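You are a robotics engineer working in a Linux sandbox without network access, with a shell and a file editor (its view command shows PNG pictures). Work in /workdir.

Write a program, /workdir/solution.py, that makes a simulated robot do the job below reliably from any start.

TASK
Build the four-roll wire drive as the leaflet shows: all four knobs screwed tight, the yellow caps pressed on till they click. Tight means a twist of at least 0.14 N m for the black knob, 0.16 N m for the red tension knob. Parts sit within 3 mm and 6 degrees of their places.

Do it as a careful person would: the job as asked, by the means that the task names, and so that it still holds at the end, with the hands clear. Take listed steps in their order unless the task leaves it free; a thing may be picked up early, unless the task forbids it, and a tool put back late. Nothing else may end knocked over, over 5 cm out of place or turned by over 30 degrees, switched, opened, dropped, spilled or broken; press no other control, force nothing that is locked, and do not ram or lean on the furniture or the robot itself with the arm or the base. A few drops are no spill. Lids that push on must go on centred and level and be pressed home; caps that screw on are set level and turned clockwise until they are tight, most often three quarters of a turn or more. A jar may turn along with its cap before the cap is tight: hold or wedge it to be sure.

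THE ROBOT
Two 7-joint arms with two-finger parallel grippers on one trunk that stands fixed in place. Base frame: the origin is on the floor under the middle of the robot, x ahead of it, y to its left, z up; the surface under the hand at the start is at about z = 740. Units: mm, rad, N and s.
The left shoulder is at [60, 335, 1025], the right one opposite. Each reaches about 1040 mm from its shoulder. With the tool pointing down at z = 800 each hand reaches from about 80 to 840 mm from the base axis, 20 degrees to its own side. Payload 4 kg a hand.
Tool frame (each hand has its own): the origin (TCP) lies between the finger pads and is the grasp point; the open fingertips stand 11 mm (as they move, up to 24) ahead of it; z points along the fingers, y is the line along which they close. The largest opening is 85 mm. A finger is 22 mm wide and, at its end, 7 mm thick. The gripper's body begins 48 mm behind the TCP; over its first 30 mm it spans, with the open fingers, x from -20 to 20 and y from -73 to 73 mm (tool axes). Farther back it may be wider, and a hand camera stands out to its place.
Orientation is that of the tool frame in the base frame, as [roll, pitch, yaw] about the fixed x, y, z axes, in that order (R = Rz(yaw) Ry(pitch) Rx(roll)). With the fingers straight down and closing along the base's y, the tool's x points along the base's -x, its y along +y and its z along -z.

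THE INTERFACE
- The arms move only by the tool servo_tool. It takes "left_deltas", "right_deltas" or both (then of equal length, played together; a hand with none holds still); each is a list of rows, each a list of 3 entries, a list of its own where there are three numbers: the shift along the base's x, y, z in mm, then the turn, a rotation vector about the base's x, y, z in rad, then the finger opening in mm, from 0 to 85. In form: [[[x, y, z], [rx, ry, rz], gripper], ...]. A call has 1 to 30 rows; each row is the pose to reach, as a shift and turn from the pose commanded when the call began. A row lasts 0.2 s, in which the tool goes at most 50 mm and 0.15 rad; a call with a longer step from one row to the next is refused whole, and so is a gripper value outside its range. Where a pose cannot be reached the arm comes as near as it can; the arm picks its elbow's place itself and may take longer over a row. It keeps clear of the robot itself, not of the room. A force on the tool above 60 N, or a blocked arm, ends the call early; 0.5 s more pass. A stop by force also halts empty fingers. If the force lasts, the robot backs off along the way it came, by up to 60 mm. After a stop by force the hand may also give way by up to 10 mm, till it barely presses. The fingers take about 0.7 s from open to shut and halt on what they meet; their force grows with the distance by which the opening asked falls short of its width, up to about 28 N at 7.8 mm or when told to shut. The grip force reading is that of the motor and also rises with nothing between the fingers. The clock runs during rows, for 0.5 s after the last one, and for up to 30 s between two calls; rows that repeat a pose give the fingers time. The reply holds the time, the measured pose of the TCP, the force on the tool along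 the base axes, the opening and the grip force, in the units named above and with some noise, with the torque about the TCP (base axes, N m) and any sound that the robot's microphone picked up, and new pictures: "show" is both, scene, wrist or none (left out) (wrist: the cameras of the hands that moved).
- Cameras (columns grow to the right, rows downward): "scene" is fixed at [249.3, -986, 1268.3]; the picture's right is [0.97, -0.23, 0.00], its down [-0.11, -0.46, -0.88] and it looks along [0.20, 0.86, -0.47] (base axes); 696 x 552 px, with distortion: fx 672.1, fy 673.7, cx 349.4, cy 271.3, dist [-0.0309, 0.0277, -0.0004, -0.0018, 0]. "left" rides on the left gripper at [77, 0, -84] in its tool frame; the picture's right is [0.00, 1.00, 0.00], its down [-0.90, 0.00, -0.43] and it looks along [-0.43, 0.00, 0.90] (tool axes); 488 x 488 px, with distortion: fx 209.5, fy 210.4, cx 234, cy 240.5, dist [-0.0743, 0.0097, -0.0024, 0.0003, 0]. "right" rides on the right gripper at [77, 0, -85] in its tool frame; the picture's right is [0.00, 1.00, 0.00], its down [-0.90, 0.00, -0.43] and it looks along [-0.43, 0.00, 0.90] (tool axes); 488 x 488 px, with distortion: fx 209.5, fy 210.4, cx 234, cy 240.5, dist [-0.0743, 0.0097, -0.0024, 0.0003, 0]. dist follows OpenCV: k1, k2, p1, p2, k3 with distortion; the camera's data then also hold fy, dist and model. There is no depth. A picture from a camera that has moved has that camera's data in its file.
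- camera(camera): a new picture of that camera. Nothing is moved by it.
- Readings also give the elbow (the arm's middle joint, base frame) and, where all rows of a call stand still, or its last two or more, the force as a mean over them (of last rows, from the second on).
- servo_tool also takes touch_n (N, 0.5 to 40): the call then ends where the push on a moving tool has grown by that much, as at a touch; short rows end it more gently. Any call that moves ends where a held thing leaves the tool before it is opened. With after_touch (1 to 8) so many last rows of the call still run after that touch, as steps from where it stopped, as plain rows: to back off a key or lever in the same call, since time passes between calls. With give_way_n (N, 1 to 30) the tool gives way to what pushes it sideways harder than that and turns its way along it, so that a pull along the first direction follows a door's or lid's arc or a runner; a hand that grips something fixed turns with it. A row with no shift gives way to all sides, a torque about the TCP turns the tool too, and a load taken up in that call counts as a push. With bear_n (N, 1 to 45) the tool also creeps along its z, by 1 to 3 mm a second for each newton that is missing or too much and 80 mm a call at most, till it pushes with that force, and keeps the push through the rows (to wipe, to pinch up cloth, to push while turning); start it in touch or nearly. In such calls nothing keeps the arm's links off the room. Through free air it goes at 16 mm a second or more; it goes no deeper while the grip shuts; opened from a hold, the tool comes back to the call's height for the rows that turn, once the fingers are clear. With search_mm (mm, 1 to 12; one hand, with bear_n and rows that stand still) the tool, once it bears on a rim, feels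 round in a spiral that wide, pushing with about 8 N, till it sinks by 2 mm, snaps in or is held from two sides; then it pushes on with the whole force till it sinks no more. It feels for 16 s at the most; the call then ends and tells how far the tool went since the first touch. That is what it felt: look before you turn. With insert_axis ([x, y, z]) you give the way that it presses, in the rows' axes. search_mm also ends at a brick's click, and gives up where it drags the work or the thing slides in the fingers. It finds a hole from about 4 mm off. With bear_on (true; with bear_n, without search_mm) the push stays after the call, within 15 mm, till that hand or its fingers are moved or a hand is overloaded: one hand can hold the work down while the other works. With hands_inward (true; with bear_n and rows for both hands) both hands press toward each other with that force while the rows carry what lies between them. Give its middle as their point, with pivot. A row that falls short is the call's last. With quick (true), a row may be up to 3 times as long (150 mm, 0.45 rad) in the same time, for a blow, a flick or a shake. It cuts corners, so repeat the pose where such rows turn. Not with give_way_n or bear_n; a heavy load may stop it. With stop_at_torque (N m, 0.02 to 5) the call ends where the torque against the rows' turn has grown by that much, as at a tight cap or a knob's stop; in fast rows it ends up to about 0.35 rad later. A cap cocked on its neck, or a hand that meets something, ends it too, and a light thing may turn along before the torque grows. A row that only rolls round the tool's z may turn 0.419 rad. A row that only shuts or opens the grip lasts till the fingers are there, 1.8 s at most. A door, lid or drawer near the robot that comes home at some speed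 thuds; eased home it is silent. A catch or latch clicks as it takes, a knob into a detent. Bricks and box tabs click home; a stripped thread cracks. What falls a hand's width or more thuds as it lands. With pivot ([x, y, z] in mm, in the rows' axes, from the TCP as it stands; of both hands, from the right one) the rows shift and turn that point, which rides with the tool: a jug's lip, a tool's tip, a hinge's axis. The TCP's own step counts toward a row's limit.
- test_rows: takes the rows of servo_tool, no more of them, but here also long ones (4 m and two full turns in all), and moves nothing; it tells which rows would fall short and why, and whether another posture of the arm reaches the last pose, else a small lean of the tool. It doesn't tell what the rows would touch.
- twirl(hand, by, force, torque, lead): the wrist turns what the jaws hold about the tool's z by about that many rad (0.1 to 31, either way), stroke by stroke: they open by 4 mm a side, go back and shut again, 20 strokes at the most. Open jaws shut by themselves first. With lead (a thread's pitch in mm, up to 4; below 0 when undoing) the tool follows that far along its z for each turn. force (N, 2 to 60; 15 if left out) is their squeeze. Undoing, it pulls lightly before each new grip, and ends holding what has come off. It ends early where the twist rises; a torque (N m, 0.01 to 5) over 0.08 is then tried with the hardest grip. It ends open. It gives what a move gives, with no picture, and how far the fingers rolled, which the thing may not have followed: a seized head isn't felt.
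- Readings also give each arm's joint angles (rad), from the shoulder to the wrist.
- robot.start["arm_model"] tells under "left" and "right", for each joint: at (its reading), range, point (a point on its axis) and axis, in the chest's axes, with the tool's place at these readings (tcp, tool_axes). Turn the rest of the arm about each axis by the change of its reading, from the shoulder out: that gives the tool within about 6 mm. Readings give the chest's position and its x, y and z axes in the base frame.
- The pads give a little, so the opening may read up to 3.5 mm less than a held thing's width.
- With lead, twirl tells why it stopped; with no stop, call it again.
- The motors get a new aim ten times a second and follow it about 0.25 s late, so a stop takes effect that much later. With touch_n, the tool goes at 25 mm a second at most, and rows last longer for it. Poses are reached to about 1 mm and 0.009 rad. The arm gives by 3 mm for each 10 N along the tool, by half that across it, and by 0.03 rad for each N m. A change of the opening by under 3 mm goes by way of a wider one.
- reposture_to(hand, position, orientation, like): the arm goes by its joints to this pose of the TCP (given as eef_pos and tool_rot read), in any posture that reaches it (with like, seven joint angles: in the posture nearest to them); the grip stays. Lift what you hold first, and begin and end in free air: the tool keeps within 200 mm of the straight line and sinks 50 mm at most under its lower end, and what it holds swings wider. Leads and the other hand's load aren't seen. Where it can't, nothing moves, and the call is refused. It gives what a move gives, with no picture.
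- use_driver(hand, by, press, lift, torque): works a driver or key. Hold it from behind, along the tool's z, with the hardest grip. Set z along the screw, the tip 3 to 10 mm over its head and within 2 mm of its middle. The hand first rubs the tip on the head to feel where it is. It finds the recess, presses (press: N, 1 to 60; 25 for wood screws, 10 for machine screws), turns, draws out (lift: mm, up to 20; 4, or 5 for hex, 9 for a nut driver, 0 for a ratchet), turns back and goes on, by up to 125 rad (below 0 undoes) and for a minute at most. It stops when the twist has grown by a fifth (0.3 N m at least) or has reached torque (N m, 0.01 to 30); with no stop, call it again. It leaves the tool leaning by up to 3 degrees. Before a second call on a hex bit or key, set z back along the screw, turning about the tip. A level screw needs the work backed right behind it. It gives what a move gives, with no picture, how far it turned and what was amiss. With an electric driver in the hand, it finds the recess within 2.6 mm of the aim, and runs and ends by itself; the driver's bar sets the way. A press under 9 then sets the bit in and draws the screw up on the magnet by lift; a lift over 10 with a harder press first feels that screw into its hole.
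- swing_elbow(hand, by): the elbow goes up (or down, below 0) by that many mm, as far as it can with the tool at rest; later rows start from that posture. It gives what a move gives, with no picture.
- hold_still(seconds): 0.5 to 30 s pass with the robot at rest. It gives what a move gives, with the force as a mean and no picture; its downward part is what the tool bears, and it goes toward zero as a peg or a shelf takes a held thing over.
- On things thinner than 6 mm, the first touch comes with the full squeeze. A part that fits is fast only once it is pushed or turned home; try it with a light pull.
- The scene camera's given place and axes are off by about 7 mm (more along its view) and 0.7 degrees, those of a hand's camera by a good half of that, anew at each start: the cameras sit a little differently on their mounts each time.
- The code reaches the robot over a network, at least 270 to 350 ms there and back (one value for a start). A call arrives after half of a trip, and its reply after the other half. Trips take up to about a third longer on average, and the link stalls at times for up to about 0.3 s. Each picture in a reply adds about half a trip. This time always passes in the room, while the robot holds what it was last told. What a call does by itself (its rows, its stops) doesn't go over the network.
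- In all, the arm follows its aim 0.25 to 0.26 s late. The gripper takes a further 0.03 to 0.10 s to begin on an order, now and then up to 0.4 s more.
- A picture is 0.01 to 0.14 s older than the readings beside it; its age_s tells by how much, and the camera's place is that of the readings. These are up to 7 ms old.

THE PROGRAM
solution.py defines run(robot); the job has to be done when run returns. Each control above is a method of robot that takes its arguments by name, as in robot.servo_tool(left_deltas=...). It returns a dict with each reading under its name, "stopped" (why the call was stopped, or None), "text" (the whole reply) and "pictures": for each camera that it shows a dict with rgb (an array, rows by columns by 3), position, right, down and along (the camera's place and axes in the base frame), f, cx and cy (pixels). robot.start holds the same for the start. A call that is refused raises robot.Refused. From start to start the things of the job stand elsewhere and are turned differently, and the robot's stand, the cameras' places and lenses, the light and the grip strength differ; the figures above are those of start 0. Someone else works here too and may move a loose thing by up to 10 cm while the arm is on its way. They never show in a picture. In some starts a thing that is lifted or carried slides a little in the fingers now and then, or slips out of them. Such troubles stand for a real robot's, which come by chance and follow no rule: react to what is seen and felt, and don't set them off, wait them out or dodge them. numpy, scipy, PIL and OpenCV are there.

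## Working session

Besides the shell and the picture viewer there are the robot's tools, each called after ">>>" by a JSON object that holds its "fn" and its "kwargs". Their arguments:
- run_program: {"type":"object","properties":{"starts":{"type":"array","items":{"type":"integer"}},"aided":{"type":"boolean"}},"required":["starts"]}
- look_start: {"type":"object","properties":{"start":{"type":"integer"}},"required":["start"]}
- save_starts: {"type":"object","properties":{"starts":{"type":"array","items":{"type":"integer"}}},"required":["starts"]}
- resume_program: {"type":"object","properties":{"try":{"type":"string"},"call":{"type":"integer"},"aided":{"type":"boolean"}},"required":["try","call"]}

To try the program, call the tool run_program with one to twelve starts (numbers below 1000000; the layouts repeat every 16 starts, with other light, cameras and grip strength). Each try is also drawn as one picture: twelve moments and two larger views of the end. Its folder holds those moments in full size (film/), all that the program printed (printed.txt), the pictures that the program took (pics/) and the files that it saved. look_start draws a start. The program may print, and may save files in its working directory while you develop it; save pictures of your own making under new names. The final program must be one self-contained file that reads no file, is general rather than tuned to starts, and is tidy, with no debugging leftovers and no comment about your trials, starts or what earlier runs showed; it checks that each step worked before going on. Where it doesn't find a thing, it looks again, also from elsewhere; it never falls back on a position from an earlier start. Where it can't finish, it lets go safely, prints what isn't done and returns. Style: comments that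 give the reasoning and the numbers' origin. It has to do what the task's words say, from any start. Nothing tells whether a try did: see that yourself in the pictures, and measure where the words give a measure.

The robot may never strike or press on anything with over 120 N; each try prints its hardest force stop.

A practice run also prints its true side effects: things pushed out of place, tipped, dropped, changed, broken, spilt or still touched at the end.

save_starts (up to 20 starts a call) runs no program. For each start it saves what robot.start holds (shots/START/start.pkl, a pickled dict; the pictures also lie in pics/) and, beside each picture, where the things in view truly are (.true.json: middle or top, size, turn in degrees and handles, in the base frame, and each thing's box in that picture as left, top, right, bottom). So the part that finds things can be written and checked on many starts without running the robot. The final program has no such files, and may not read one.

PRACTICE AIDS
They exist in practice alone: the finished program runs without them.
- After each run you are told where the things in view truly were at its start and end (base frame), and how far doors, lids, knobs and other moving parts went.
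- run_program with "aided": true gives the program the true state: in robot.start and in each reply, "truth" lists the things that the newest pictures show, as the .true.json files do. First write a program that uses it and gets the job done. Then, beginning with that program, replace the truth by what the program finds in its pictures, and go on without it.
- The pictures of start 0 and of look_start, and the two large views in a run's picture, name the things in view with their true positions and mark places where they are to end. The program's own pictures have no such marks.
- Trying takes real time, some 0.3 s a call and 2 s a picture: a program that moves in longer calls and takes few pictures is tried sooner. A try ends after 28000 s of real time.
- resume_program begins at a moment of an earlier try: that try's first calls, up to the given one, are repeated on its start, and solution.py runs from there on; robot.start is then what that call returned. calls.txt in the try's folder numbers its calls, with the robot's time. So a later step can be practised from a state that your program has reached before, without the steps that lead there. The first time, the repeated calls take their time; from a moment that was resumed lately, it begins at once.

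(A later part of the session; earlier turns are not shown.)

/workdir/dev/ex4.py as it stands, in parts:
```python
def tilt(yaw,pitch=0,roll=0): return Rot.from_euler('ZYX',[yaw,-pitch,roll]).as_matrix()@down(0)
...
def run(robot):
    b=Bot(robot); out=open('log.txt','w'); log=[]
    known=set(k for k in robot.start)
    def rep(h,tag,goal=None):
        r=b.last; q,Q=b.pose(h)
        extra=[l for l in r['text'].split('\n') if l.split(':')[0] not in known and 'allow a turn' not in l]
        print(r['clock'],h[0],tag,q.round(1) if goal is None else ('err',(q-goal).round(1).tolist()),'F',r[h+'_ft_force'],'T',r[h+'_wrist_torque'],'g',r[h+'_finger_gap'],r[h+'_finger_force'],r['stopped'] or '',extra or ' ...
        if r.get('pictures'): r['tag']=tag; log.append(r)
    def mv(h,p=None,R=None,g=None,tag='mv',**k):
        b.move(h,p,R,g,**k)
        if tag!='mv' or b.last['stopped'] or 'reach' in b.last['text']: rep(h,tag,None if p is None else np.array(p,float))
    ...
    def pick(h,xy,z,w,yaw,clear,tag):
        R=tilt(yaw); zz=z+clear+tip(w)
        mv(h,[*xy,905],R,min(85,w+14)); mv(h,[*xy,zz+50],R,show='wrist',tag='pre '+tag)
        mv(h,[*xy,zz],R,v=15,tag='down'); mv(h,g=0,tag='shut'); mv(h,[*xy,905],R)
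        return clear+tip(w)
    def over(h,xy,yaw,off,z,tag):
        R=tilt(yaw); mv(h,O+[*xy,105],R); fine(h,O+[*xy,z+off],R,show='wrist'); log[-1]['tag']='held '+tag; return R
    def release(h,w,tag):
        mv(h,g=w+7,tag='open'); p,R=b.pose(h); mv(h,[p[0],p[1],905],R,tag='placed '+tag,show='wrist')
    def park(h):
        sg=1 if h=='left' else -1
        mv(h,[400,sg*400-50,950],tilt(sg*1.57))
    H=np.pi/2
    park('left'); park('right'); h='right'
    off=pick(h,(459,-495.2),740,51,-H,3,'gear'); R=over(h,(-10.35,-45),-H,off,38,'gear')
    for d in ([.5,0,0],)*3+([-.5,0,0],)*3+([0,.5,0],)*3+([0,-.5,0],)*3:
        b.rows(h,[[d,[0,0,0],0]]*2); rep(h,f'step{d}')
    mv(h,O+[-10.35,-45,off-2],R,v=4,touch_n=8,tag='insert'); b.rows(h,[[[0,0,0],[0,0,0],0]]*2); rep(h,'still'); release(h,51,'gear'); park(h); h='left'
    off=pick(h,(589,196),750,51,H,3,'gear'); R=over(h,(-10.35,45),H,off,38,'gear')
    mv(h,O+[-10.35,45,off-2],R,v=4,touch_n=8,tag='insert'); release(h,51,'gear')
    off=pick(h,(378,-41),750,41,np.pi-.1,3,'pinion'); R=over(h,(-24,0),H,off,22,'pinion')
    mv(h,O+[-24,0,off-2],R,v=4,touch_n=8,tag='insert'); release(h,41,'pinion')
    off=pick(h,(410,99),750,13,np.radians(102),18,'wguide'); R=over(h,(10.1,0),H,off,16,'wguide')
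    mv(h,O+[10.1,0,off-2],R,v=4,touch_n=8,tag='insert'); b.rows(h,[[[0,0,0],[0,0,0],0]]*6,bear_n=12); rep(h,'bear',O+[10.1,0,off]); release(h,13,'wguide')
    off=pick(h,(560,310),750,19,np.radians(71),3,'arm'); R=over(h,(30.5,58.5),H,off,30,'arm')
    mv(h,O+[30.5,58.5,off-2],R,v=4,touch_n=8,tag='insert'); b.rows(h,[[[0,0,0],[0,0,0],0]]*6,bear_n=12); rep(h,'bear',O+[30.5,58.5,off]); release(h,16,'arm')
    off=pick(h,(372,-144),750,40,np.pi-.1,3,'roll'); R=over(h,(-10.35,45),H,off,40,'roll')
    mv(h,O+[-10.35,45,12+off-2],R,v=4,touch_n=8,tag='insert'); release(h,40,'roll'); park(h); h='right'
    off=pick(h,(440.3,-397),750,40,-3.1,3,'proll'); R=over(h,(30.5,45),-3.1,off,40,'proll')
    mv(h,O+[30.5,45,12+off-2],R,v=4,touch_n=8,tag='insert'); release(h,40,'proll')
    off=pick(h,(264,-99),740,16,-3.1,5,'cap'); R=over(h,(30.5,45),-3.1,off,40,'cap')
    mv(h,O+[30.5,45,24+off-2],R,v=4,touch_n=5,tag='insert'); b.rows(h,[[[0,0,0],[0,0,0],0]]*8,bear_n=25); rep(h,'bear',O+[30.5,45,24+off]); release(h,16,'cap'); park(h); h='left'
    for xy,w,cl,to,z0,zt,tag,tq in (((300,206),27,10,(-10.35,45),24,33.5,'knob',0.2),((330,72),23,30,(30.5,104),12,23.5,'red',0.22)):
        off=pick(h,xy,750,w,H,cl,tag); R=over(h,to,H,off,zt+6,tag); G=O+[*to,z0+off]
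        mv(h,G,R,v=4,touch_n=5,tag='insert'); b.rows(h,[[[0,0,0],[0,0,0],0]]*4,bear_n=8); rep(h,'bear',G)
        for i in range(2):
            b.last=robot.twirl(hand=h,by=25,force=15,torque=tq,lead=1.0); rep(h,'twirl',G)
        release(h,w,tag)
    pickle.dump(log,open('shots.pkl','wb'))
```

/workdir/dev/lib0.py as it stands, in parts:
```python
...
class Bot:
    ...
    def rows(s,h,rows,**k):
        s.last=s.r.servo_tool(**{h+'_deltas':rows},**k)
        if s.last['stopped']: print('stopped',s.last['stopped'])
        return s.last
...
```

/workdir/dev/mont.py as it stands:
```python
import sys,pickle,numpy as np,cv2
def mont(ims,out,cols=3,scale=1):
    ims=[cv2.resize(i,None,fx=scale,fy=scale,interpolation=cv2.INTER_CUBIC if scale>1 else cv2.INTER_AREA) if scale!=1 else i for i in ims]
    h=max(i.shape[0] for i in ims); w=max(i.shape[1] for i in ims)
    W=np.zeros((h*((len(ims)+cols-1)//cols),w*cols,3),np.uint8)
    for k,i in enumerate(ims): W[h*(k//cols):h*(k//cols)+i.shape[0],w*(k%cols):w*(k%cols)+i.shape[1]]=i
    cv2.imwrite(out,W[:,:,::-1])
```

```bash
cd /workdir; cat runs/005_start0/log.txt | cut -c1-420
```

```text
10.0 r pre gear ('err', [0.7, -0.1, 1.3]) F [-0.6, 0.3, 0.2] T [0.02, 0.06, -0.03] g 65.2 0.1   
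11.8 r down ('err', [-1.0, -0.5, -0.4]) F [-0.8, -0.8, 0.0] T [0.02, 0.0, 0.01] g 65.2 0.1   
13.8 r shut [ 459.  -495.4  764.2] F [-0.2, -0.5, 0.8] T [-0.01, 0.0, -0.01] g 50.0 28.1  ['left_mean force: [0.01, -0.07, -0.17]', 'right_mean force: [0.18, 0.01, 0.16]'] ['left_mean force', 'right_mean force']
20.1 r f0 ('err', [0.4, 1.1, 0.4]) F [0.0, -0.4, -0.4] T [0.03, -0.04, -0.01] g 50.0 27.8   
21.4 r f1 ('err', [1.1, 0.0, -0.0]) F [-0.5, -0.2, -0.5] T [-0.01, 0.01, 0.0] g 50.0 27.6   
22.9 r step[0.5, 0, 0] [ 475.8 -105.   863.2] F [-0.8, 0.4, -0.7] T [-0.03, 0.01, 0.01] g 50.0 27.4   
24.1 r step[0.5, 0, 0] [ 475.7 -105.1  863.1] F [-0.1, -0.3, 0.3] T [-0.02, 0.01, 0.0] g 50.0 27.6   
25.4 r step[0.5, 0, 0] [ 475.9 -103.9  862.7] F [0.1, -0.2, 0.6] T [0.04, 0.02, 0.01] g 50.0 27.7   
26.8 r step[-0.5, 0, 0] [ 475.2 -103.7  864. ] F [-1.2, -0.1, -0.9] T [0.01, -0.01, -0.02] g 50.0 27.7   
28.0 r step[-0.5, 0, 0] [ 473.7 -103.5  862.5] F [1.1, 0.0, -0.2] T [0.0, -0.01, 0.0] g 50.0 27.5   
29.4 r step[-0.5, 0, 0] [ 472.9 -104.2  863.7] F [-0.4, -0.1, -0.6] T [0.02, -0.04, 0.03] g 50.0 27.8   
30.6 r step[0, 0.5, 0] [ 473.  -104.2  863.7] F [0.2, -0.6, 0.1] T [-0.01, -0.01, 0.0] g 50.0 27.7   
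32.0 r step[0, 0.5, 0] [ 474.2 -103.8  863.4] F [0.7, 1.2, 0.2] T [0.03, 0.0, -0.02] g 50.0 27.6   
33.2 r step[0, 0.5, 0] [ 474.2 -103.8  863.6] F [-0.5, -0.4, 0.0] T [-0.03, -0.05, 0.0] g 50.0 27.3   
34.6 r step[0, -0.5, 0] [ 475.2 -103.8  863.4] F [-0.2, 0.8, -0.4] T [0.03, -0.03, -0.01] g 50.0 27.3   
35.9 r step[0, -0.5, 0] [ 475.2 -103.8  863.4] F [0.0, -0.6, 0.4] T [-0.03, -0.02, 0.0] g 50.0 27.6   
37.3 r step[0, -0.5, 0] [ 474.  -104.6  863.7] F [0.2, 1.1, -1.1] T [0.01, 0.02, -0.01] g 50.0 27.6   
40.4 r insert ('err', [0.4, -0.2, 2.3]) F [-2.0, 0.6, 3.6] T [-0.01, 0.04, -0.02] g 50.0 27.9   
41.8 r still [ 475.  -105.3  824.2] F [-1.2, 0.8, 4.1] T [-0.02, 0.05, 0.01] g 50.0 27.5  ['left_mean force: [0.25, -0.23, -0.15]', 'right_mean force: [-1.45, 0.87, 3.62]'] ['left_mean force', 'right_mean force']
43.5 r open [ 474.9 -105.3  824.2] F [0.4, -0.7, 0.2] T [-0.03, -0.01, 0.0] g 57.9 0.0  ['left_mean force: [-0.28, 0.03, 0.23]', 'right_mean force: [-0.45, -0.04, 0.26]'] ['left_mean force', 'right_mean force']
45.2 r placed gear ('err', [-1.8, -0.2, -1.4]) F [0.7, -0.4, 0.8] T [0.02, -0.04, -0.01] g 57.9 0.0   
51.7 l pre gear ('err', [-1.2, -0.8, 3.1]) F [0.0, -1.0, 0.8] T [0.05, 0.02, -0.03] g 65.4 0.1   
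53.5 l down ('err', [-0.7, -1.3, -0.3]) F [0.5, -0.1, 0.5] T [0.01, 0.03, -0.01] g 65.4 0.1   
55.3 l shut [588.4 195.  773.5] F [-0.4, -0.9, 0.0] T [-0.01, -0.01, -0.01] g 50.4 27.8  ['left_mean force: [0.16, -0.06, 0.02]', 'right_mean force: [-0.04, 0.09, 0.03]'] ['left_mean force', 'right_mean force']
60.8 l f0 ('err', [0.5, 1.7, -0.5]) F [0.0, -0.2, -0.5] T [0.01, 0.0, -0.03] g 50.4 27.6   
62.1 l f1 ('err', [0.4, -1.0, 0.4]) F [-0.4, -0.2, -0.2] T [0.02, 0.02, 0.02] g 50.4 27.6   
65.5 l insert ('err', [-0.5, -0.8, 1.4]) F [-0.9, 0.6, 4.5] T [0.0, 0.07, 0.01] g 50.4 27.9   
67.2 l open [474.  -15.8 823.2] F [-0.6, 0.0, 0.0] T [-0.04, 0.01, 0.0] g 58.5 0.0  ['left_mean force: [-0.27, 0.16, -0.02]', 'right_mean force: [-0.15, 0.02, -0.16]'] ['left_mean force', 'right_mean force']
68.9 l placed gear ('err', [2.0, 0.8, -3.3]) F [0.5, 0.0, -0.2] T [-0.03, -0.02, -0.01] g 58.5 0.1   
73.9 l pre pinion ('err', [1.6, -2.4, 1.5]) F [0.2, 0.4, -0.6] T [0.01, 0.01, -0.01] g 55.6 0.0   
75.8 l down ('err', [-1.2, 0.6, -1.1]) F [-0.4, -0.3, -0.2] T [0.01, -0.01, -0.04] g 55.6 0.2   
77.9 l shut [376.9 -40.6 774.5] F [0.4, -0.2, -0.3] T [-0.03, -0.01, 0.01] g 41.0 28.0  ['left_mean force: [0.03, 0.23, 0.48]', 'right_mean force: [-0.13, -0.01, 0.12]'] ['left_mean force', 'right_mean force']
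84.4 l f0 ('err', [-0.6, -0.9, -0.5]) F [-0.6, 0.2, -0.5] T [0.02, -0.01, 0.0] g 41.0 27.5   
85.7 l f1 ('err', [0.6, -0.1, 0.4]) F [-0.9, 0.6, -1.1] T [0.04, -0.01, 0.0] g 41.0 27.4   
88.2 l insert ('err', [0.3, 1.0, 5.8]) F [-1.4, 2.4, 0.7] T [0.03, -0.03, 0.01] g 41.0 27.9 stopped in row 7 (left hand): the force on the tool changed by as much as was asked; the commanded pose now lies on the row's line, as far along as the tool got ["stopped in row 7 (left hand): the force on the tool changed by as much as was asked; the commanded pose now lies on the row's line, as far along as the tool got"] ['
89.7 l open [461.8 -61.1 829.3] F [-0.1, 0.9, -0.6] T [0.01, -0.02, -0.02] g 48.2 0.0  ['left_mean force: [-0.47, 0.57, 0.28]', 'right_mean force: [0.04, 0.16, -0.14]'] ['left_mean force', 'right_mean force']
91.2 l placed pinion ('err', [0.5, 2.7, 2.1]) F [-0.3, -0.6, -0.8] T [-0.02, 0.01, 0.02] g 48.2 0.0   
94.7 l pre wguide ('err', [-0.8, -1.1, -2.0]) F [-0.2, 0.3, -0.4] T [0.0, 0.01, -0.01] g 27.1 0.0   
96.7 l down ('err', [2.5, 2.0, -0.7]) F [1.2, 0.8, 0.6] T [-0.01, 0.01, 0.02] g 27.1 0.1   
98.1 l shut [412.4 101.1 792. ] F [-0.8, 0.3, 0.4] T [0.02, 0.04, 0.02] g 13.4 27.9  ['left_mean force: [0.17, 0.04, 0.15]', 'right_mean force: [0.22, 0.08, 0.26]'] ['left_mean force', 'right_mean force']
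103.5 l f0 ('err', [-0.4, 0.1, 1.8]) F [0.7, 0.0, -0.8] T [-0.02, 0.0, 0.0] g 13.4 27.2   
104.8 l f1 ('err', [0.6, 0.1, -0.3]) F [-0.1, 0.2, 0.4] T [0.02, 0.02, 0.03] g 13.4 28.1   
106.8 l insert ('err', [0.2, 0.6, 1.6]) F [-2.3, 3.9, 3.8] T [0.1, 0.07, -0.05] g 13.4 27.9   
108.9 l bear ('err', [0.3, 0.7, -0.6]) F [-2.2, 5.0, 12.7] T [0.09, 0.11, 0.01] g 13.4 27.7  ['left_mean force: [-2.3, 4.63, 10.71]', 'right_mean force: [-0.03, -0.03, -0.06]'] ['left_mean force', 'right_mean force']
111.1 l open [495.2 -59.3 842.1] F [-0.6, -0.4, 0.5] T [0.0, 0.0, -0.01] g 20.0 0.1  ['left_mean force: [0.11, 0.11, 0.05]', 'right_mean force: [-0.13, 0.36, -0.06]'] ['left_mean force', 'right_mean force']
112.4 l placed wguide ('err', [0.3, 0.2, -7.6]) F [0.0, 0.8, -0.3] T [-0.05, -0.02, 0.02] g 20.0 0.1   
116.8 l pre arm ('err', [0.0, -2.0, -0.6]) F [0.2, -0.3, -0.1] T [0.05, 0.01, 0.03] g 32.9 0.2   
118.6 l down ('err', [-2.7, 1.5, 2.2]) F [-0.5, 0.0, 0.4] T [-0.03, 0.0, 0.02] g 32.9 0.1   
120.0 l shut [557.4 311.8 779.6] F [0.1, 0.4, 0.5] T [-0.04, 0.05, 0.01] g 19.1 28.3  ['left_mean force: [0.0, -0.09, 0.04]', 'right_mean force: [0.2, -0.34, 0.01]'] ['left_mean force', 'right_mean force']
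125.9 l f0 ('err', [-1.9, -0.1, 0.2]) F [-0.5, -0.4, 0.2] T [0.0, -0.01, 0.0] g 19.1 27.8   
127.2 l f1 ('err', [0.8, -0.8, -0.4]) F [-0.4, 0.1, -1.3] T [-0.03, 0.0, -0.04] g 19.1 27.9   
129.2 l insert ('err', [1.1, -0.2, 20.9]) F [-0.9, 3.2, 0.8] T [0.04, -0.01, -0.01] g 19.1 28.3 stopped in row 5 (left hand): the force on the tool changed by as much as was asked; the commanded pose now lies on the row's line, as far along as the tool got ["stopped in row 5 (left hand): the force on the tool changed by as much as was asked; the commanded pose now lies on the row's line, as far along as the tool got"
131.3 l bear ('err', [1.4, 0.2, 16.0]) F [-2.5, 7.2, 10.7] T [0.0, 0.09, -0.1] g 19.1 27.9  ['left_mean force: [-1.73, 6.6, 8.23]', 'right_mean force: [-0.2, 0.15, -0.26]'] ['left_mean force', 'right_mean force']
133.0 l open [517.   -1.6 843.3] F [0.0, -0.2, 0.1] T [0.01, 0.01, 0.0] g 23.2 0.1  ['left_mean force: [0.06, -0.03, 0.27]', 'right_mean force: [-0.11, 0.09, 0.04]'] ['left_mean force', 'right_mean force']
134.3 l placed arm ('err', [-0.7, -2.3, -5.8]) F [-0.1, 0.1, 0.3] T [0.01, -0.03, 0.01] g 23.2 0.0   
139.3 l pre roll ('err', [-1.8, 0.2, -0.2]) F [0.6, -0.5, 0.2] T [-0.01, -0.02, 0.02] g 54.0 0.0   
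141.2 l down ('err', [2.7, -0.1, -0.1]) F [0.4, -0.3, -0.4] T [-0.02, 0.0, 0.02] g 54.0 0.1   
142.7 l shut [ 374.9 -144.1  775.3] F [0.1, -0.2, 0.2] T [-0.05, -0.02, 0.0] g 40.1 27.4  ['left_mean force: [0.1, -0.18, -0.09]', 'right_mean force: [-0.03, 0.01, 0.0]'] ['left_mean force', 'right_mean force']
149.3 l f0 ('err', [-0.2, 0.3, -0.4]) F [0.4, 0.4, -1.3] T [0.02, 0.04, 0.0] g 40.1 28.1   
150.6 l f1 ('err', [-0.2, -0.4, 1.0]) F [-0.5, -0.6, -0.3] T [0.01, 0.03, 0.01] g 40.1 27.3   
153.2 l insert ('err', [-0.2, -0.1, 13.6]) F [-0.2, -1.7, -0.2] T [-0.04, -0.01, -0.03] g 40.1 27.6 stopped in row 7 (left hand): the force on the tool changed by as much as was asked; the commanded pose now lies on the row's line, as far along as the tool got ["stopped in row 7 (left hand): the force on the tool changed by as much as was asked; the commanded pose now lies on the row's line, as far along as the tool 
154.5 l open [474.6 -14.  849.2] F [-0.7, -0.4, 0.5] T [-0.04, -0.01, 0.0] g 47.1 0.0  ['left_mean force: [0.11, -0.47, -0.26]', 'right_mean force: [0.02, 0.15, -0.4]'] ['left_mean force', 'right_mean force']
155.8 l placed roll ('err', [-0.4, -0.7, -2.5]) F [-0.3, -0.1, -0.4] T [0.02, 0.04, -0.02] g 47.1 0.1   
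164.3 r pre proll ('err', [-0.3, 1.9, -1.3]) F [-0.1, -0.3, 0.4] T [0.02, 0.0, -0.02] g 54.0 0.1   
166.2 r down ('err', [-1.3, -1.0, 0.4]) F [-0.1, -0.4, 0.1] T [0.0, -0.04, -0.01] g 54.0 0.2   
168.2 r shut [ 438.9 -397.6  776.1] F [-0.5, 0.5, 0.7] T [-0.01, 0.03, 0.01] g 39.1 27.2  ['left_mean force: [0.08, -0.21, -0.05]', 'right_mean force: [-0.07, 0.09, -0.03]'] ['left_mean force', 'right_mean force']
174.3 r f0 ('err', [2.2, 2.0, -0.6]) F [0.0, 1.0, -1.6] T [0.0, 0.0, -0.02] g 39.1 27.6   
175.6 r f1 ('err', [-0.3, 0.3, -1.3]) F [-0.3, 0.2, -1.3] T [0.04, 0.0, -0.04] g 39.1 28.2   
178.4 r insert ('err', [-0.4, 0.8, 2.3]) F [-3.5, -3.0, 4.4] T [-0.04, 0.05, 0.01] g 39.1 27.6   
180.1 r open [515.1 -14.1 838. ] F [0.7, 0.7, -0.5] T [0.0, 0.0, 0.0] g 47.1 0.0  ['left_mean force: [-0.08, 0.08, -0.09]', 'right_mean force: [-0.36, -0.09, 0.15]'] ['left_mean force', 'right_mean force']
181.4 r placed proll ('err', [1.4, 2.0, -2.9]) F [0.3, 0.1, -0.1] T [0.02, 0.0, -0.01] g 47.1 0.0   
185.6 r pre cap ('err', [1.7, -3.5, -0.6]) F [0.3, 0.0, 0.2] T [0.01, -0.01, 0.0] g 29.7 0.0   
187.4 r down ('err', [-1.6, 1.0, -0.4]) F [0.0, 0.5, 0.1] T [-0.02, 0.0, 0.01] g 29.7 0.0   
188.7 r shut [262.3 -98.1 768.9] F [0.5, 0.6, 0.1] T [-0.01, -0.02, 0.0] g 15.9 28.5  ['left_mean force: [-0.08, -0.22, -0.09]', 'right_mean force: [0.21, 0.1, -0.06]'] ['left_mean force', 'right_mean force']
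194.1 r f0 ('err', [-0.4, -0.6, 1.9]) F [-0.5, -0.1, -0.7] T [0.01, -0.01, -0.01] g 15.9 28.1   
195.4 r f1 ('err', [0.0, -1.3, -0.2]) F [0.2, 0.3, 0.1] T [0.01, -0.02, 0.01] g 15.9 27.7   
197.7 r insert ('err', [-0.7, -0.7, 2.1]) F [-1.3, 2.4, 1.8] T [0.0, 0.02, -0.04] g 15.9 28.2 stopped in row 5 (right hand): the force on the tool changed by as much as was asked; the commanded pose now lies on the row's line, as far along as the tool got ['heard: snap', "stopped in row 5 (right hand): the force on the tool changed by as much as was asked; the commanded pose now lies on the row's line, as far along a
200.2 r bear ('err', [0.8, -0.5, -5.3]) F [-6.4, -3.0, 23.6] T [-0.15, 0.14, -0.01] g 15.7 27.7  ['left_mean force: [0.14, -0.27, 0.26]', 'right_mean force: [-5.63, -1.65, 18.94]'] ['left_mean force', 'right_mean force']
201.9 r open [517.2 -15.8 847.8] F [0.7, 0.4, -0.6] T [-0.01, 0.0, 0.02] g 22.8 0.0  ['left_mean force: [-0.09, 0.0, -0.13]', 'right_mean force: [-0.04, 0.36, 0.32]'] ['left_mean force', 'right_mean force']
203.2 r placed cap ('err', [0.1, -2.7, -13.1]) F [0.8, 1.2, -0.5] T [-0.06, 0.06, 0.01] g 22.8 0.1   
210.3 l pre knob ('err', [1.5, -1.5, 0.1]) F [0.8, 0.4, -0.1] T [0.04, -0.04, 0.03] g 41.5 0.1   
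212.2 l down ('err', [0.0, 0.8, -0.5]) F [-0.8, -0.7, -0.3] T [0.02, 0.01, 0.01] g 41.5 0.0   
214.6 l shut [300.1 207.8 783.7] F [-0.1, 0.1, -0.5] T [-0.01, -0.01, 0.0] g 27.3 27.7  ['left_mean force: [0.01, 0.02, 0.14]', 'right_mean force: [0.13, -0.07, 0.11]'] ['left_mean force', 'right_mean force']
220.3 l f0 ('err', [-0.4, 0.8, -0.8]) F [0.1, -0.5, 0.3] T [0.01, 0.0, 0.02] g 27.3 28.0   
221.6 l f1 ('err', [0.5, 0.5, -0.9]) F [-0.1, 0.8, 0.0] T [0.01, 0.01, -0.03] g 27.3 27.3   
223.4 l insert ('err', [0.7, 0.3, 6.9]) F [-2.3, -0.8, -3.4] T [-0.05, -0.03, 0.02] g 27.3 27.7 stopped in row 4 (left hand): the force on the tool changed by as much as was asked; the commanded pose now lies on the row's line, as far along as the tool got ["stopped in row 4 (left hand): the force on the tool changed by as much as was asked; the commanded pose now lies on the row's line, as far along as the tool got"
225.1 l bear ('err', [1.4, 0.5, 6.8]) F [-4.7, 1.1, 8.0] T [0.06, 0.06, -0.04] g 27.3 28.0  ['left_mean force: [-4.53, 0.95, 6.32]', 'right_mean force: [0.25, 0.21, -0.05]'] ['left_mean force', 'right_mean force']
286.4 l twirl ('err', [1.4, -0.4, 4.3]) F [0.2, 1.1, -0.1] T [0.02, -0.01, -0.03] g 41.2 0.0  ['left_mean force: [-0.01, -0.05, 0.1]', 'right_mean force: [0.2, 0.24, 0.05]', 'fingers rolled: 15.01', 'strokes: 6'] ['left_mean force', 'right_mean force', 'fingers rolled', 'strokes']
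345.9 l twirl ('err', [1.2, 0.2, 3.3]) F [0.5, 0.0, 0.0] T [-0.01, 0.01, 0.0] g 41.2 0.1  ['left_mean force: [-0.2, 0.11, -0.17]', 'right_mean force: [-0.01, 0.09, -0.04]', 'fingers rolled: 12.741', 'strokes: 5'] ['left_mean force', 'right_mean force', 'fingers rolled', 'strokes']
347.3 l open [475.8 -14.8 861.2] F [0.2, -0.1, -0.2] T [-0.01, 0.02, -0.01] g 34.2 0.0  ['left_mean force: [-0.11, -0.12, 0.05]', 'right_mean force: [-0.13, 0.07, 0.02]'] ['left_mean force', 'right_mean force']
348.6 l placed knob ('err', [0.9, 0.9, 0.9]) F [0.5, 0.6, -0.5] T [-0.01, 0.03, 0.03] g 34.2 0.0   
355.2 l pre red ('err', [-1.1, 0.4, -2.0]) F [0.4, 0.8, -0.8] T [0.01, 0.01, 0.01] g 36.8 0.1   
357.1 l down ('err', [0.5, -0.1, 1.0]) F [0.0, -1.0, 0.0] T [0.01, 0.03, -0.03] g 36.8 0.0   
358.6 l shut [330.7  71.7 805.7] F [0.4, 0.2, 1.0] T [0.0, -0.04, -0.01] g 23.0 27.7  ['left_mean force: [0.05, 0.23, 0.39]', 'right_mean force: [-0.03, 0.0, 0.07]'] ['left_mean force', 'right_mean force']
363.3 l f0 ('err', [1.2, -0.6, 1.8]) F [-1.2, 0.7, 0.0] T [-0.02, -0.02, 0.02] g 23.0 28.2   
364.6 l f1 ('err', [-0.4, 1.0, 0.8]) F [-0.3, 1.3, 0.5] T [0.01, -0.01, 0.0] g 23.0 27.9   
366.6 l insert ('err', [0.6, -0.3, 7.6]) F [1.9, -0.7, -0.4] T [0.01, 0.02, -0.02] g 23.0 27.6 stopped in row 5 (left hand): the force on the tool changed by as much as was asked; the commanded pose now lies on the row's line, as far along as the tool got ["stopped in row 5 (left hand): the force on the tool changed by as much as was asked; the commanded pose now lies on the row's line, as far along as the tool got"]
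368.4 l bear ('err', [0.5, -0.2, 7.6]) F [2.8, 0.9, 8.4] T [0.07, 0.06, -0.05] g 23.0 27.9  ['left_mean force: [2.3, 1.06, 6.78]', 'right_mean force: [0.04, 0.08, -0.06]'] ['left_mean force', 'right_mean force']
428.5 l twirl ('err', [0.9, -0.2, 5.7]) F [-0.3, 0.3, -0.4] T [0.0, -0.04, -0.02] g 34.2 0.0  ['left_mean force: [0.03, 0.13, -0.41]', 'right_mean force: [-0.07, -0.19, -0.02]', 'fingers rolled: 15.01', 'strokes: 6'] ['left_mean force', 'right_mean force', 'fingers rolled', 'strokes']
499.5 l twirl ('err', [0.9, 0.0, 4.1]) F [-0.6, 0.0, -1.0] T [0.02, -0.01, 0.0] g 34.2 0.1  ['left_mean force: [0.01, -0.12, 0.01]', 'right_mean force: [-0.05, -0.14, 0.02]', 'fingers rolled: 15.708', 'strokes: 6'] ['left_mean force', 'right_mean force', 'fingers rolled', 'strokes']
500.8 l open [516.4  44.  870.3] F [0.1, -0.1, 0.7] T [0.0, 0.01, -0.05] g 30.6 0.1  ['left_mean force: [0.17, -0.14, 0.09]', 'right_mean force: [-0.01, -0.09, 0.37]'] ['left_mean force', 'right_mean force']
501.9 l placed red ('err', [1.0, 0.3, 0.0]) F [0.0, 0.5, 1.1] T [-0.01, -0.01, 0.01] g 30.6 0.1   
```

```bash
cd /workdir; sed -e 's/\[.left_mean.*//' -e 's/stopped in row.*/STOP/' runs/005_start16/log.txt | grep -v -E "step|f0|f1|pre |open" | cut -c1-130 | head -52; cd dev; python3 - <<'E'
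from mont import *
L=pickle.load(open('../runs/005_start16/shots.pkl','rb'))
print([t for t in L[0]['truth'] if t['name']=='white gear'])
ims=[L[0]['pictures']['right']['rgb'][150:370,124:344]]
L=pickle.load(open('../runs/005_start0/shots.pkl','rb'))
for r in L[3:]:
    if r['tag'].startswith('held'): ims.append(list(r['pictures'].values())[0]['rgb'][170:390,124:344])
for r in L[-7::6]: ims.append(list(r['pictures'].values())[0]['rgb'][130:350,124:344])
mont(ims,'../pics/a.png',4,1.6)
E
```

```text
12.5 r down ('err', [0.0, -0.2, 4.2]) F [-1.7, -0.4, 12.9] T [0.05, 0.46, 0.03] g 66.8 3.4   
18.5 r shut [ 461.2 -494.1  767.2] F [0.9, 1.8, 8.7] T [0.06, -0.05, 0.0] g 19.8 24.3  
44.1 r insert ('err', [-1.0, -1.1, 35.2]) F [-0.8, -0.4, -0.8] T [0.04, -0.04, 0.01] g 0.0 25.9 STOP
45.3 r still [ 474.7 -106.1  856.9] F [-0.1, -1.0, -0.2] T [0.01, 0.0, 0.0] g 0.0 25.3  
48.3 r placed gear ('err', [-0.6, -0.3, 0.3]) F [0.3, -0.4, 1.1] T [0.01, 0.01, 0.0] g 58.1 0.0   
56.7 l down ('err', [-0.2, 1.0, -1.2]) F [0.1, -0.2, 0.6] T [-0.03, -0.04, 0.0] g 65.2 0.1   
58.8 l shut [588.7 197.  772.5] F [-0.3, -0.2, 0.8] T [0.0, 0.01, 0.0] g 50.5 34.3  
68.0 l insert ('err', [0.2, -1.7, 24.8]) F [-0.2, -0.3, 0.3] T [-0.02, 0.01, 0.0] g 50.5 34.1 STOP
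70.6 l placed gear ('err', [0.5, -0.9, 0.6]) F [0.2, -0.2, -0.7] T [0.04, -0.01, 0.03] g 58.6 0.0   
77.2 l down ('err', [-0.4, 0.9, -0.5]) F [-0.4, 0.4, -0.6] T [-0.01, 0.03, 0.01] g 54.8 0.0   
78.8 l shut [377.5 -40.2 775.3] F [0.1, 0.4, 0.0] T [0.03, 0.0, 0.0] g 40.7 34.4  
89.2 l insert ('err', [0.1, 0.6, 5.8]) F [-0.9, 0.1, 0.5] T [-0.01, -0.03, 0.01] g 40.7 33.7 STOP
91.8 l placed pinion ('err', [-0.7, 0.1, -0.5]) F [0.3, -0.7, -1.2] T [-0.06, 0.0, 0.01] g 47.8 0.1   
97.0 l down ('err', [-0.7, -0.1, -0.7]) F [-0.9, -0.5, -0.4] T [0.02, 0.02, 0.05] g 26.8 0.1   
98.5 l shut [409.1  99.  792. ] F [0.2, -0.4, 0.1] T [0.04, 0.0, -0.03] g 13.5 33.1  
108.3 l insert ('err', [0.3, 0.2, 1.3]) F [-1.3, 0.5, 3.1] T [0.08, 0.1, 0.04] g 12.8 33.6   
110.3 l bear ('err', [0.4, 0.0, -0.8]) F [-4.7, 3.2, 12.6] T [0.12, 0.16, 0.02] g 12.8 33.8  
113.3 l placed wguide ('err', [1.2, 0.3, -5.9]) F [-0.5, 1.0, -1.2] T [0.03, -0.02, -0.01] g 19.9 0.2   
119.5 l down ('err', [-0.5, 2.6, 1.7]) F [0.6, 0.1, -0.6] T [-0.01, -0.02, -0.01] g 32.9 0.1   
120.9 l shut [559.5 312.7 779.6] F [0.0, -0.5, -0.4] T [0.01, 0.0, 0.02] g 19.0 33.7  
130.3 l insert ('err', [-1.1, 1.2, 21.1]) F [-0.3, 2.7, 0.8] T [0.04, 0.03, -0.04] g 19.0 34.2 STOP
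132.5 l bear ('err', [-0.3, 1.9, 3.0]) F [0.0, 4.3, 1.5] T [0.13, 0.03, 0.01] g 19.0 33.6  
136.0 l placed arm ('err', [-2.3, -3.6, -0.5]) F [0.1, -0.6, 0.4] T [-0.05, 0.01, 0.02] g 23.2 0.0   
142.6 l down ('err', [1.2, -1.5, -0.6]) F [-0.1, 0.7, 0.2] T [0.03, 0.0, -0.02] g 54.1 0.1   
144.9 l shut [ 373.2 -145.4  775.4] F [0.1, 0.4, 0.7] T [-0.03, 0.01, 0.0] g 40.2 33.3  
155.4 l insert ('err', [0.5, -0.9, 1.6]) F [-0.7, -0.9, 3.6] T [0.01, 0.08, 0.01] g 40.2 33.7   
159.5 l placed roll ('err', [0.6, -0.8, -1.8]) F [0.5, 0.5, -1.2] T [0.02, 0.01, 0.02] g 47.2 0.0   
169.6 r down ('err', [-1.5, 0.4, 1.2]) F [0.2, 0.3, -0.3] T [0.0, -0.03, 0.02] g 54.1 0.1   
170.8 r shut [ 439.4 -396.4  777.4] F [0.5, 0.2, 0.4] T [0.0, 0.04, -0.01] g 39.0 33.6  
180.7 r insert ('err', [0.3, 0.6, 4.0]) F [-1.4, 0.7, 0.5] T [-0.05, 0.03, 0.0] g 39.0 33.6 STOP
183.9 r placed proll ('err', [-0.7, 1.2, -1.2]) F [-0.1, 0.5, 0.2] T [0.0, -0.04, -0.01] g 47.5 0.1   
190.7 r down ('err', [0.3, 1.0, 0.7]) F [0.2, 0.5, -0.1] T [0.03, -0.02, -0.03] g 29.3 0.1   
192.2 r shut [264.6 -98.1 770. ] F [0.8, -1.3, -0.5] T [0.02, 0.0, -0.02] g 15.9 34.1  
201.3 r insert ('err', [0.8, -0.3, 3.0]) F [0.1, 0.3, 0.8] T [-0.03, -0.04, -0.02] g 15.9 34.2 STOP
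203.8 r bear ('err', [1.4, 0.1, 0.2]) F [-6.6, -4.4, 23.5] T [-0.15, 0.15, -0.03] g 15.9 33.9  
206.8 r placed cap ('err', [-0.5, -0.3, -15.6]) F [0.1, 0.2, -0.4] T [0.03, 0.01, 0.0] g 22.7 0.1   
216.8 l down ('err', [-0.1, -0.1, -0.8]) F [-0.3, 0.3, 0.2] T [-0.03, 0.01, -0.02] g 41.1 0.1   
218.2 l shut [299.8 206.  783.1] F [-0.1, -0.6, 0.6] T [-0.01, -0.01, 0.03] g 27.1 33.5  
227.1 l insert ('err', [0.1, -0.2, 5.6]) F [0.8, -0.3, 0.4] T [-0.01, -0.03, -0.01] g 27.1 34.5 STOP
228.7 l bear ('err', [0.1, -0.2, 5.6]) F [-2.1, 2.2, 8.8] T [0.02, -0.04, 0.02] g 27.1 34.2  
290.5 l twirl ('err', [-0.3, 0.5, 2.6]) F [-0.2, 0.7, -1.2] T [0.02, -0.03, -0.01] g 40.8 0.0  
362.8 l twirl ('err', [-0.0, -0.3, 1.1]) F [-0.1, 0.1, -0.6] T [0.0, 0.01, 0.02] g 41.0 0.2  
366.1 l placed knob ('err', [-1.4, 0.4, 0.0]) F [0.0, 0.1, 0.2] T [-0.02, -0.03, -0.02] g 34.0 0.0   
375.1 l down ('err', [0.8, 1.0, 0.6]) F [0.4, -0.3, -1.0] T [-0.02, -0.02, 0.0] g 36.8 0.1   
376.4 l shut [330.9  73.  805.1] F [0.0, -0.2, 0.4] T [0.0, -0.01, -0.01] g 22.9 33.6  
385.1 l insert ('err', [0.2, 1.1, 6.9]) F [-2.2, 1.2, 1.7] T [0.05, 0.04, -0.02] g 22.9 33.7 STOP
386.8 l bear ('err', [0.3, 1.1, 6.9]) F [-4.6, 2.3, 9.0] T [0.04, 0.21, -0.04] g 22.9 33.4  
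446.9 l twirl ('err', [-0.2, 0.1, 5.4]) F [0.2, 0.2, 0.3] T [0.02, -0.03, -0.01] g 33.9 0.1  
517.0 l twirl ('err', [0.7, 0.6, 4.6]) F [0.6, 0.4, 0.4] T [-0.01, -0.01, 0.01] g 33.9 0.0  
520.0 l placed red ('err', [-0.6, 0.0, -1.1]) F [0.7, 0.0, 0.6] T [0.01, 0.03, 0.02] g 29.9 0.1   
[{'name': 'white gear', 'centre': [589.0, 196.0, 756.0], 'size': [51.0, 51.0, 12.0], 'yaw': 36.0, 'tilt': 0, 'foot_top_z': [750.0, 762.0]}, {'name': 'white gear', 'centre': [402.0, -491.0, 746.0], 'size': [51.0, 51.0, 12.0], 'yaw': 171.0, 'tilt': 0, 'foot_top_z': [740.0, 752.0]}]
```

View /workdir/pics/a.png

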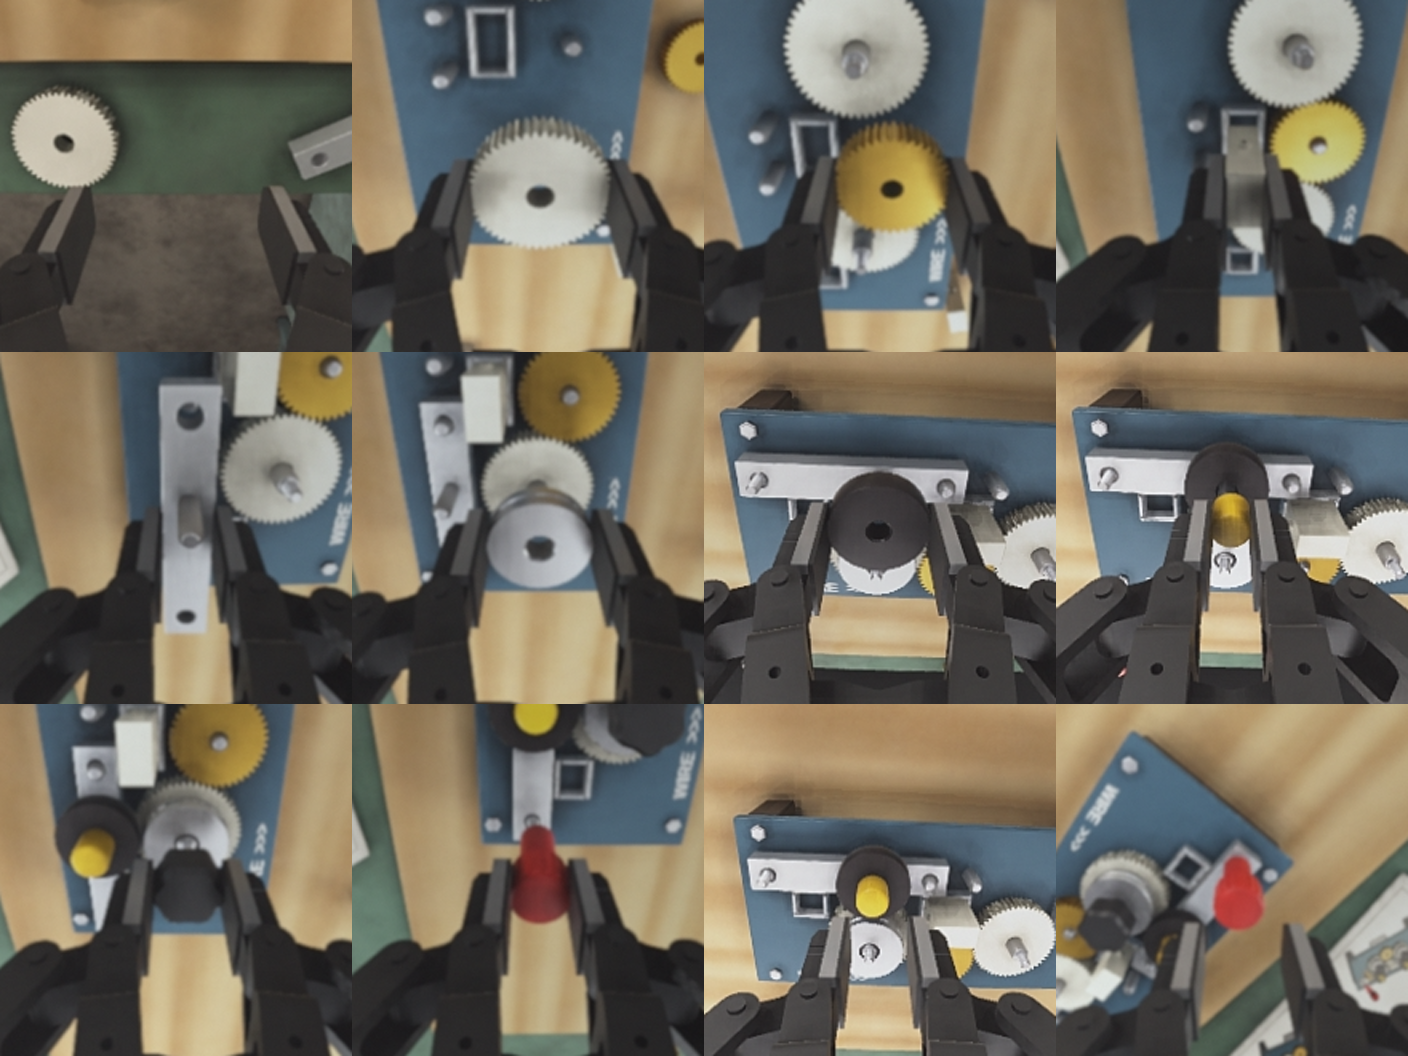

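```bash
cd /workdir; grep -c snap runs/005_start16/log.txt
python3 - <<'E'
s=open('dev/ex4.py').read()
i=s.index("    H=np.pi/2")
s=s[:i].replace("print(r['clock'],h[0]","print(r['clock'],round(time.time()-t0),h[0]").replace("b=Bot(robot);","b=Bot(robot); t0=time.time();").replace("and 'allow a turn' not in l]","and 'mean force' not in l]").replace(",[k for k in r if k not in known and 'allow' not in k] or ''",",'yaw',r[h+'_tool_rot'][2],'j',r[h+'_joint angles'][2::4]").replace("r['stopped'] or '',extra","extra")
s+='''    H=np.pi/2
    park('right'); h='left'
    print(robot.test_rows(left_deltas=[[[0,0,-200],[0,0,1.5],85],[[400,0,-200],[0,0,3],85],[[0,0,-200],[0,0,6],85],[[0,-600,-100],[0,0,3],85]]),file=out)
    print(robot.test_rows(left_deltas=[[[0,0,-200],[0,0,1.5],85]]),file=out)
    black=abs(robot.start['pictures']['scene']['position'][0]-249.3)<0.05
    def seat(R,G,tag):
        mv(h,G-[0,0,2],R,v=4,touch_n=10,tag='insert'); b.rows(h,[[[0,0,0],[0,0,0],0]]*3,bear_n=10,search_mm=4); rep(h,'search',G)
    if black:
        off=pick(h,(589,196),750,51,H,3,'gear'); R=over(h,(-10.35+3,45),H,off,38,'gear'); seat(R,O+[-10.35+3,45,off],'gear'); release(h,51,'gear')
        off=pick(h,(372,-144),750,40,H,3,'roll'); R=over(h,(-10.35,45),H,off,40,'roll'); seat(R,O+[-10.35,45,12+off],'roll'); release(h,40,'roll')
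        xy,w,cl,to,z0,zt,tag,tq=((300,206),27,10,(-10.35,45),24,33.5,'knob',0.2)
    else:
        off=pick(h,(560,310),750,19,np.radians(71),3,'arm'); R=over(h,(30.5,58.5),H,off,30,'arm'); seat(R,O+[30.5,58.5,off],'arm'); release(h,17,'arm')
        xy,w,cl,to,z0,zt,tag,tq=((330,72),23,30,(30.5,104),12,23.5,'red',0.22)
    mv(h,R=tilt(3))
    off=pick(h,xy,750,w,4.9,cl,tag); R=over(h,to,4.9,off,zt+6,tag); G=O+[*to,z0+off]
    mv(h,G,R,v=4,touch_n=5,tag='insert'); b.rows(h,[[[0,0,0],[0,0,0],0]]*4,bear_n=8); rep(h,'bear',G)
    b.rows(h,[[[0,0,0],[0,0,-0.41*i],0] for i in range(1,13)],bear_n=6); rep(h,'first',G)
    b.rows(h,[[[0,0,0],[0,0,0],w+8]]+[[[0,0,0],[0,0,0.41*i],w+8] for i in range(1,13)]); rep(h,'back',G)
    for k in range(10):
        g=w-4.5
        rows=[[[0,0,0],[0,0,0],g]]+[[[0,0,-0.08*i*(k%2)],[0,0,-0.41*i],g] for i in range(1,13)]
        b.rows(h,rows,stop_at_torque=0.1); rep(h,'stroke',G); st=b.last['stopped']
        a=(4.9-(b.last['left_tool_rot'][2]+np.pi)+.3)%(2*np.pi)-.3; n=int(np.ceil(abs(a)/0.41))
        b.rows(h,[[[0,0,0],[0,0,0],w+8]]+[[[0,0,0],[0,0,a*i/n],w+8] for i in range(1,n+1)],**({'quick':True} if k==2 else {})); rep(h,'back',G)
        print([(t['centre'],t['yaw']) for t in b.last.get('truth',[]) if 'knob' in t['name'] and t['centre'][2]>800],file=out)
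        if st and k>3: break
    for k in range(2):
        b.rows(h,[[[0,0,0],[0,0,0],0]]+[[[0,0,0],[0,0,-0.04*i],0] for i in range(1,29)],stop_at_torque=0.2); rep(h,'tighten',G)
        b.last=robot.hold_still(seconds=0.5); rep(h,'still',G)
        b.rows(h,[[[0,0,0],[0,0,0],w+8]]); rep(h,'open',G)
    b.last=robot.twirl(hand=h,by=3,force=15,torque=tq,lead=1.25); rep(h,'twirl',G)
    release(h,w,tag)
    pickle.dump(log,open('shots.pkl','wb'))
'''
open('dev/ex5.py','w').write(s)
E
sed -i "s/        if s.last\['stopped'\]: print('stopped',s.last\['stopped'\])/        pass/" dev/lib0.py; cat dev/lib0.py dev/ex5.py > solution.py
```

```text
1
```

>>> {"fn": "run_program", "kwargs": {"starts": [0,32], "aided": true}}

```text
start 0: the program ran to its end; ended at 186 s after 63 calls; force stops 0; side effects: none; picture: runs/006_start0/film.png
truly, at the start (base frame, mm): brass pinion middle [378.0, -41.0, 756.0], turned 178.0 degrees; white wire guide middle [410.0, 99.0, 768.0], turned 102.0 degrees; white gear middle [589.0, 196.0, 756.0], turned 36.0 degrees; grooved drive roll middle [372.0, -144.0, 756.0], turned 147.0 degrees; pressure arm middle [560.0, 310.0, 767.0], turned 71.0 degrees; black pressure roll middle [274.0, 91.0, 751.0], turned -28.0 degrees; brass wire guide middle [372.0, 321.0, 768.0], turned -176.0 degrees; white gear middle [459.0, -495.0, 746.0], turned 171.0 degrees; grooved drive roll middle [546.0, -342.0, 756.0], turned 87.0 degrees; pressure arm middle [572.0, -478.0, 763.0], turned -151.0 degrees; black pressure roll middle [440.0, -397.0, 756.0], turned -8.0 degrees; brass wire guide middle [295.0, -303.0, 768.0], turned 177.0 degrees; black knob middle [300.0, 206.0, 762.0], turned -150.0 degrees; yellow axle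 cap middle [264.0, -99.0, 748.0], turned -125.0 degrees; red tension knob middle [330.0, 72.0, 773.0], turned 109.0 degrees; black knob middle [272.0, -199.0, 753.0], turned 90.0 degrees
truly, at the end (base frame, mm): brass pinion middle [378.0, -41.0, 756.0], turned 178.0 degrees; white wire guide middle [410.0, 99.0, 768.0], turned 102.0 degrees; white gear middle [475.0, -15.0, 806.0], turned 37.0 degrees; grooved drive roll middle [475.0, -15.0, 818.0], turned 146.0 degrees; black pressure roll middle [273.0, 91.0, 751.0], turned -29.0 degrees; brass wire guide middle [372.0, 321.0, 768.0], turned -176.0 degrees; white gear middle [459.0, -495.0, 746.0], turned 171.0 degrees; grooved drive roll middle [546.0, -342.0, 756.0], turned 87.0 degrees; pressure arm middle [572.0, -478.0, 763.0], turned -152.0 degrees; black pressure roll middle [440.0, -397.0, 756.0], turned -8.0 degrees; brass wire guide middle [295.0, -303.0, 768.0], turned 177.0 degrees; black knob middle [475.0, -15.0, 836.0], turned -152.0 degrees; yellow axle cap middle [264.0, -99.0, 748.0], turned -125.0 degrees; red tension knob middle [330.0, 72.0, 773.0], turned 109.0 degrees; black knob middle [272.0, -199.0, 753.0], turned 90.0 degrees; yellow axle cap middle [603.0, -163.0, 758.0], turned -119.0 degrees

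start 32: the program ran to its end; ended at 188 s after 53 calls; force stops 0; side effects: none; picture: runs/006_start32/film.png
truly, at the start (base frame, mm): brass pinion middle [378.0, -41.0, 756.0], turned 178.0 degrees; white wire guide middle [410.0, 99.0, 768.0], turned 102.0 degrees; white gear middle [589.0, 196.0, 756.0], turned 36.0 degrees; grooved drive roll middle [372.0, -144.0, 756.0], turned 147.0 degrees; pressure arm middle [561.0, 310.0, 767.0], turned 71.0 degrees; black pressure roll middle [274.0, 91.0, 751.0], turned -29.0 degrees; brass wire guide middle [372.0, 321.0, 768.0], turned -176.0 degrees; white gear middle [459.0, -495.0, 746.0], turned 171.0 degrees; grooved drive roll middle [546.0, -342.0, 756.0], turned 87.0 degrees; pressure arm middle [572.0, -478.0, 763.0], turned -151.0 degrees; black pressure roll middle [440.0, -397.0, 756.0], turned -8.0 degrees; brass wire guide middle [295.0, -303.0, 768.0], turned 177.0 degrees; black knob middle [300.0, 206.0, 762.0], turned -150.0 degrees; yellow axle cap middle [264.0, -99.0, 748.0], turned -125.0 degrees; red tension knob middle [330.0, 72.0, 773.0], turned 109.0 degrees; black knob middle [272.0, -199.0, 753.0], turned 90.0 degrees
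truly, at the end (base frame, mm): brass pinion middle [378.0, -41.0, 756.0], turned 178.0 degrees; white wire guide middle [410.0, 99.0, 768.0], turned 102.0 degrees; white gear middle [589.0, 196.0, 756.0], turned 36.0 degrees; grooved drive roll middle [372.0, -144.0, 756.0], turned 147.0 degrees; pressure arm middle [515.0, -1.0, 817.0], turned 90.0 degrees; black pressure roll middle [273.0, 91.0, 751.0], turned -29.0 degrees; brass wire guide middle [372.0, 321.0, 768.0], turned -176.0 degrees; white gear middle [459.0, -495.0, 746.0], turned 171.0 degrees; grooved drive roll middle [546.0, -342.0, 756.0], turned 86.0 degrees; pressure arm middle [572.0, -479.0, 763.0], turned -152.0 degrees; black pressure roll middle [440.0, -397.0, 756.0], turned -8.0 degrees; brass wire guide middle [295.0, -303.0, 768.0], turned 177.0 degrees; black knob middle [300.0, 206.0, 762.0], turned -150.0 degrees; yellow axle cap middle [264.0, -99.0, 748.0], turned -125.0 degrees; red tension knob middle [515.0, 45.0, 835.0], turned -154.0 degrees; black knob middle [272.0, -199.0, 753.0], turned 90.0 degrees
```

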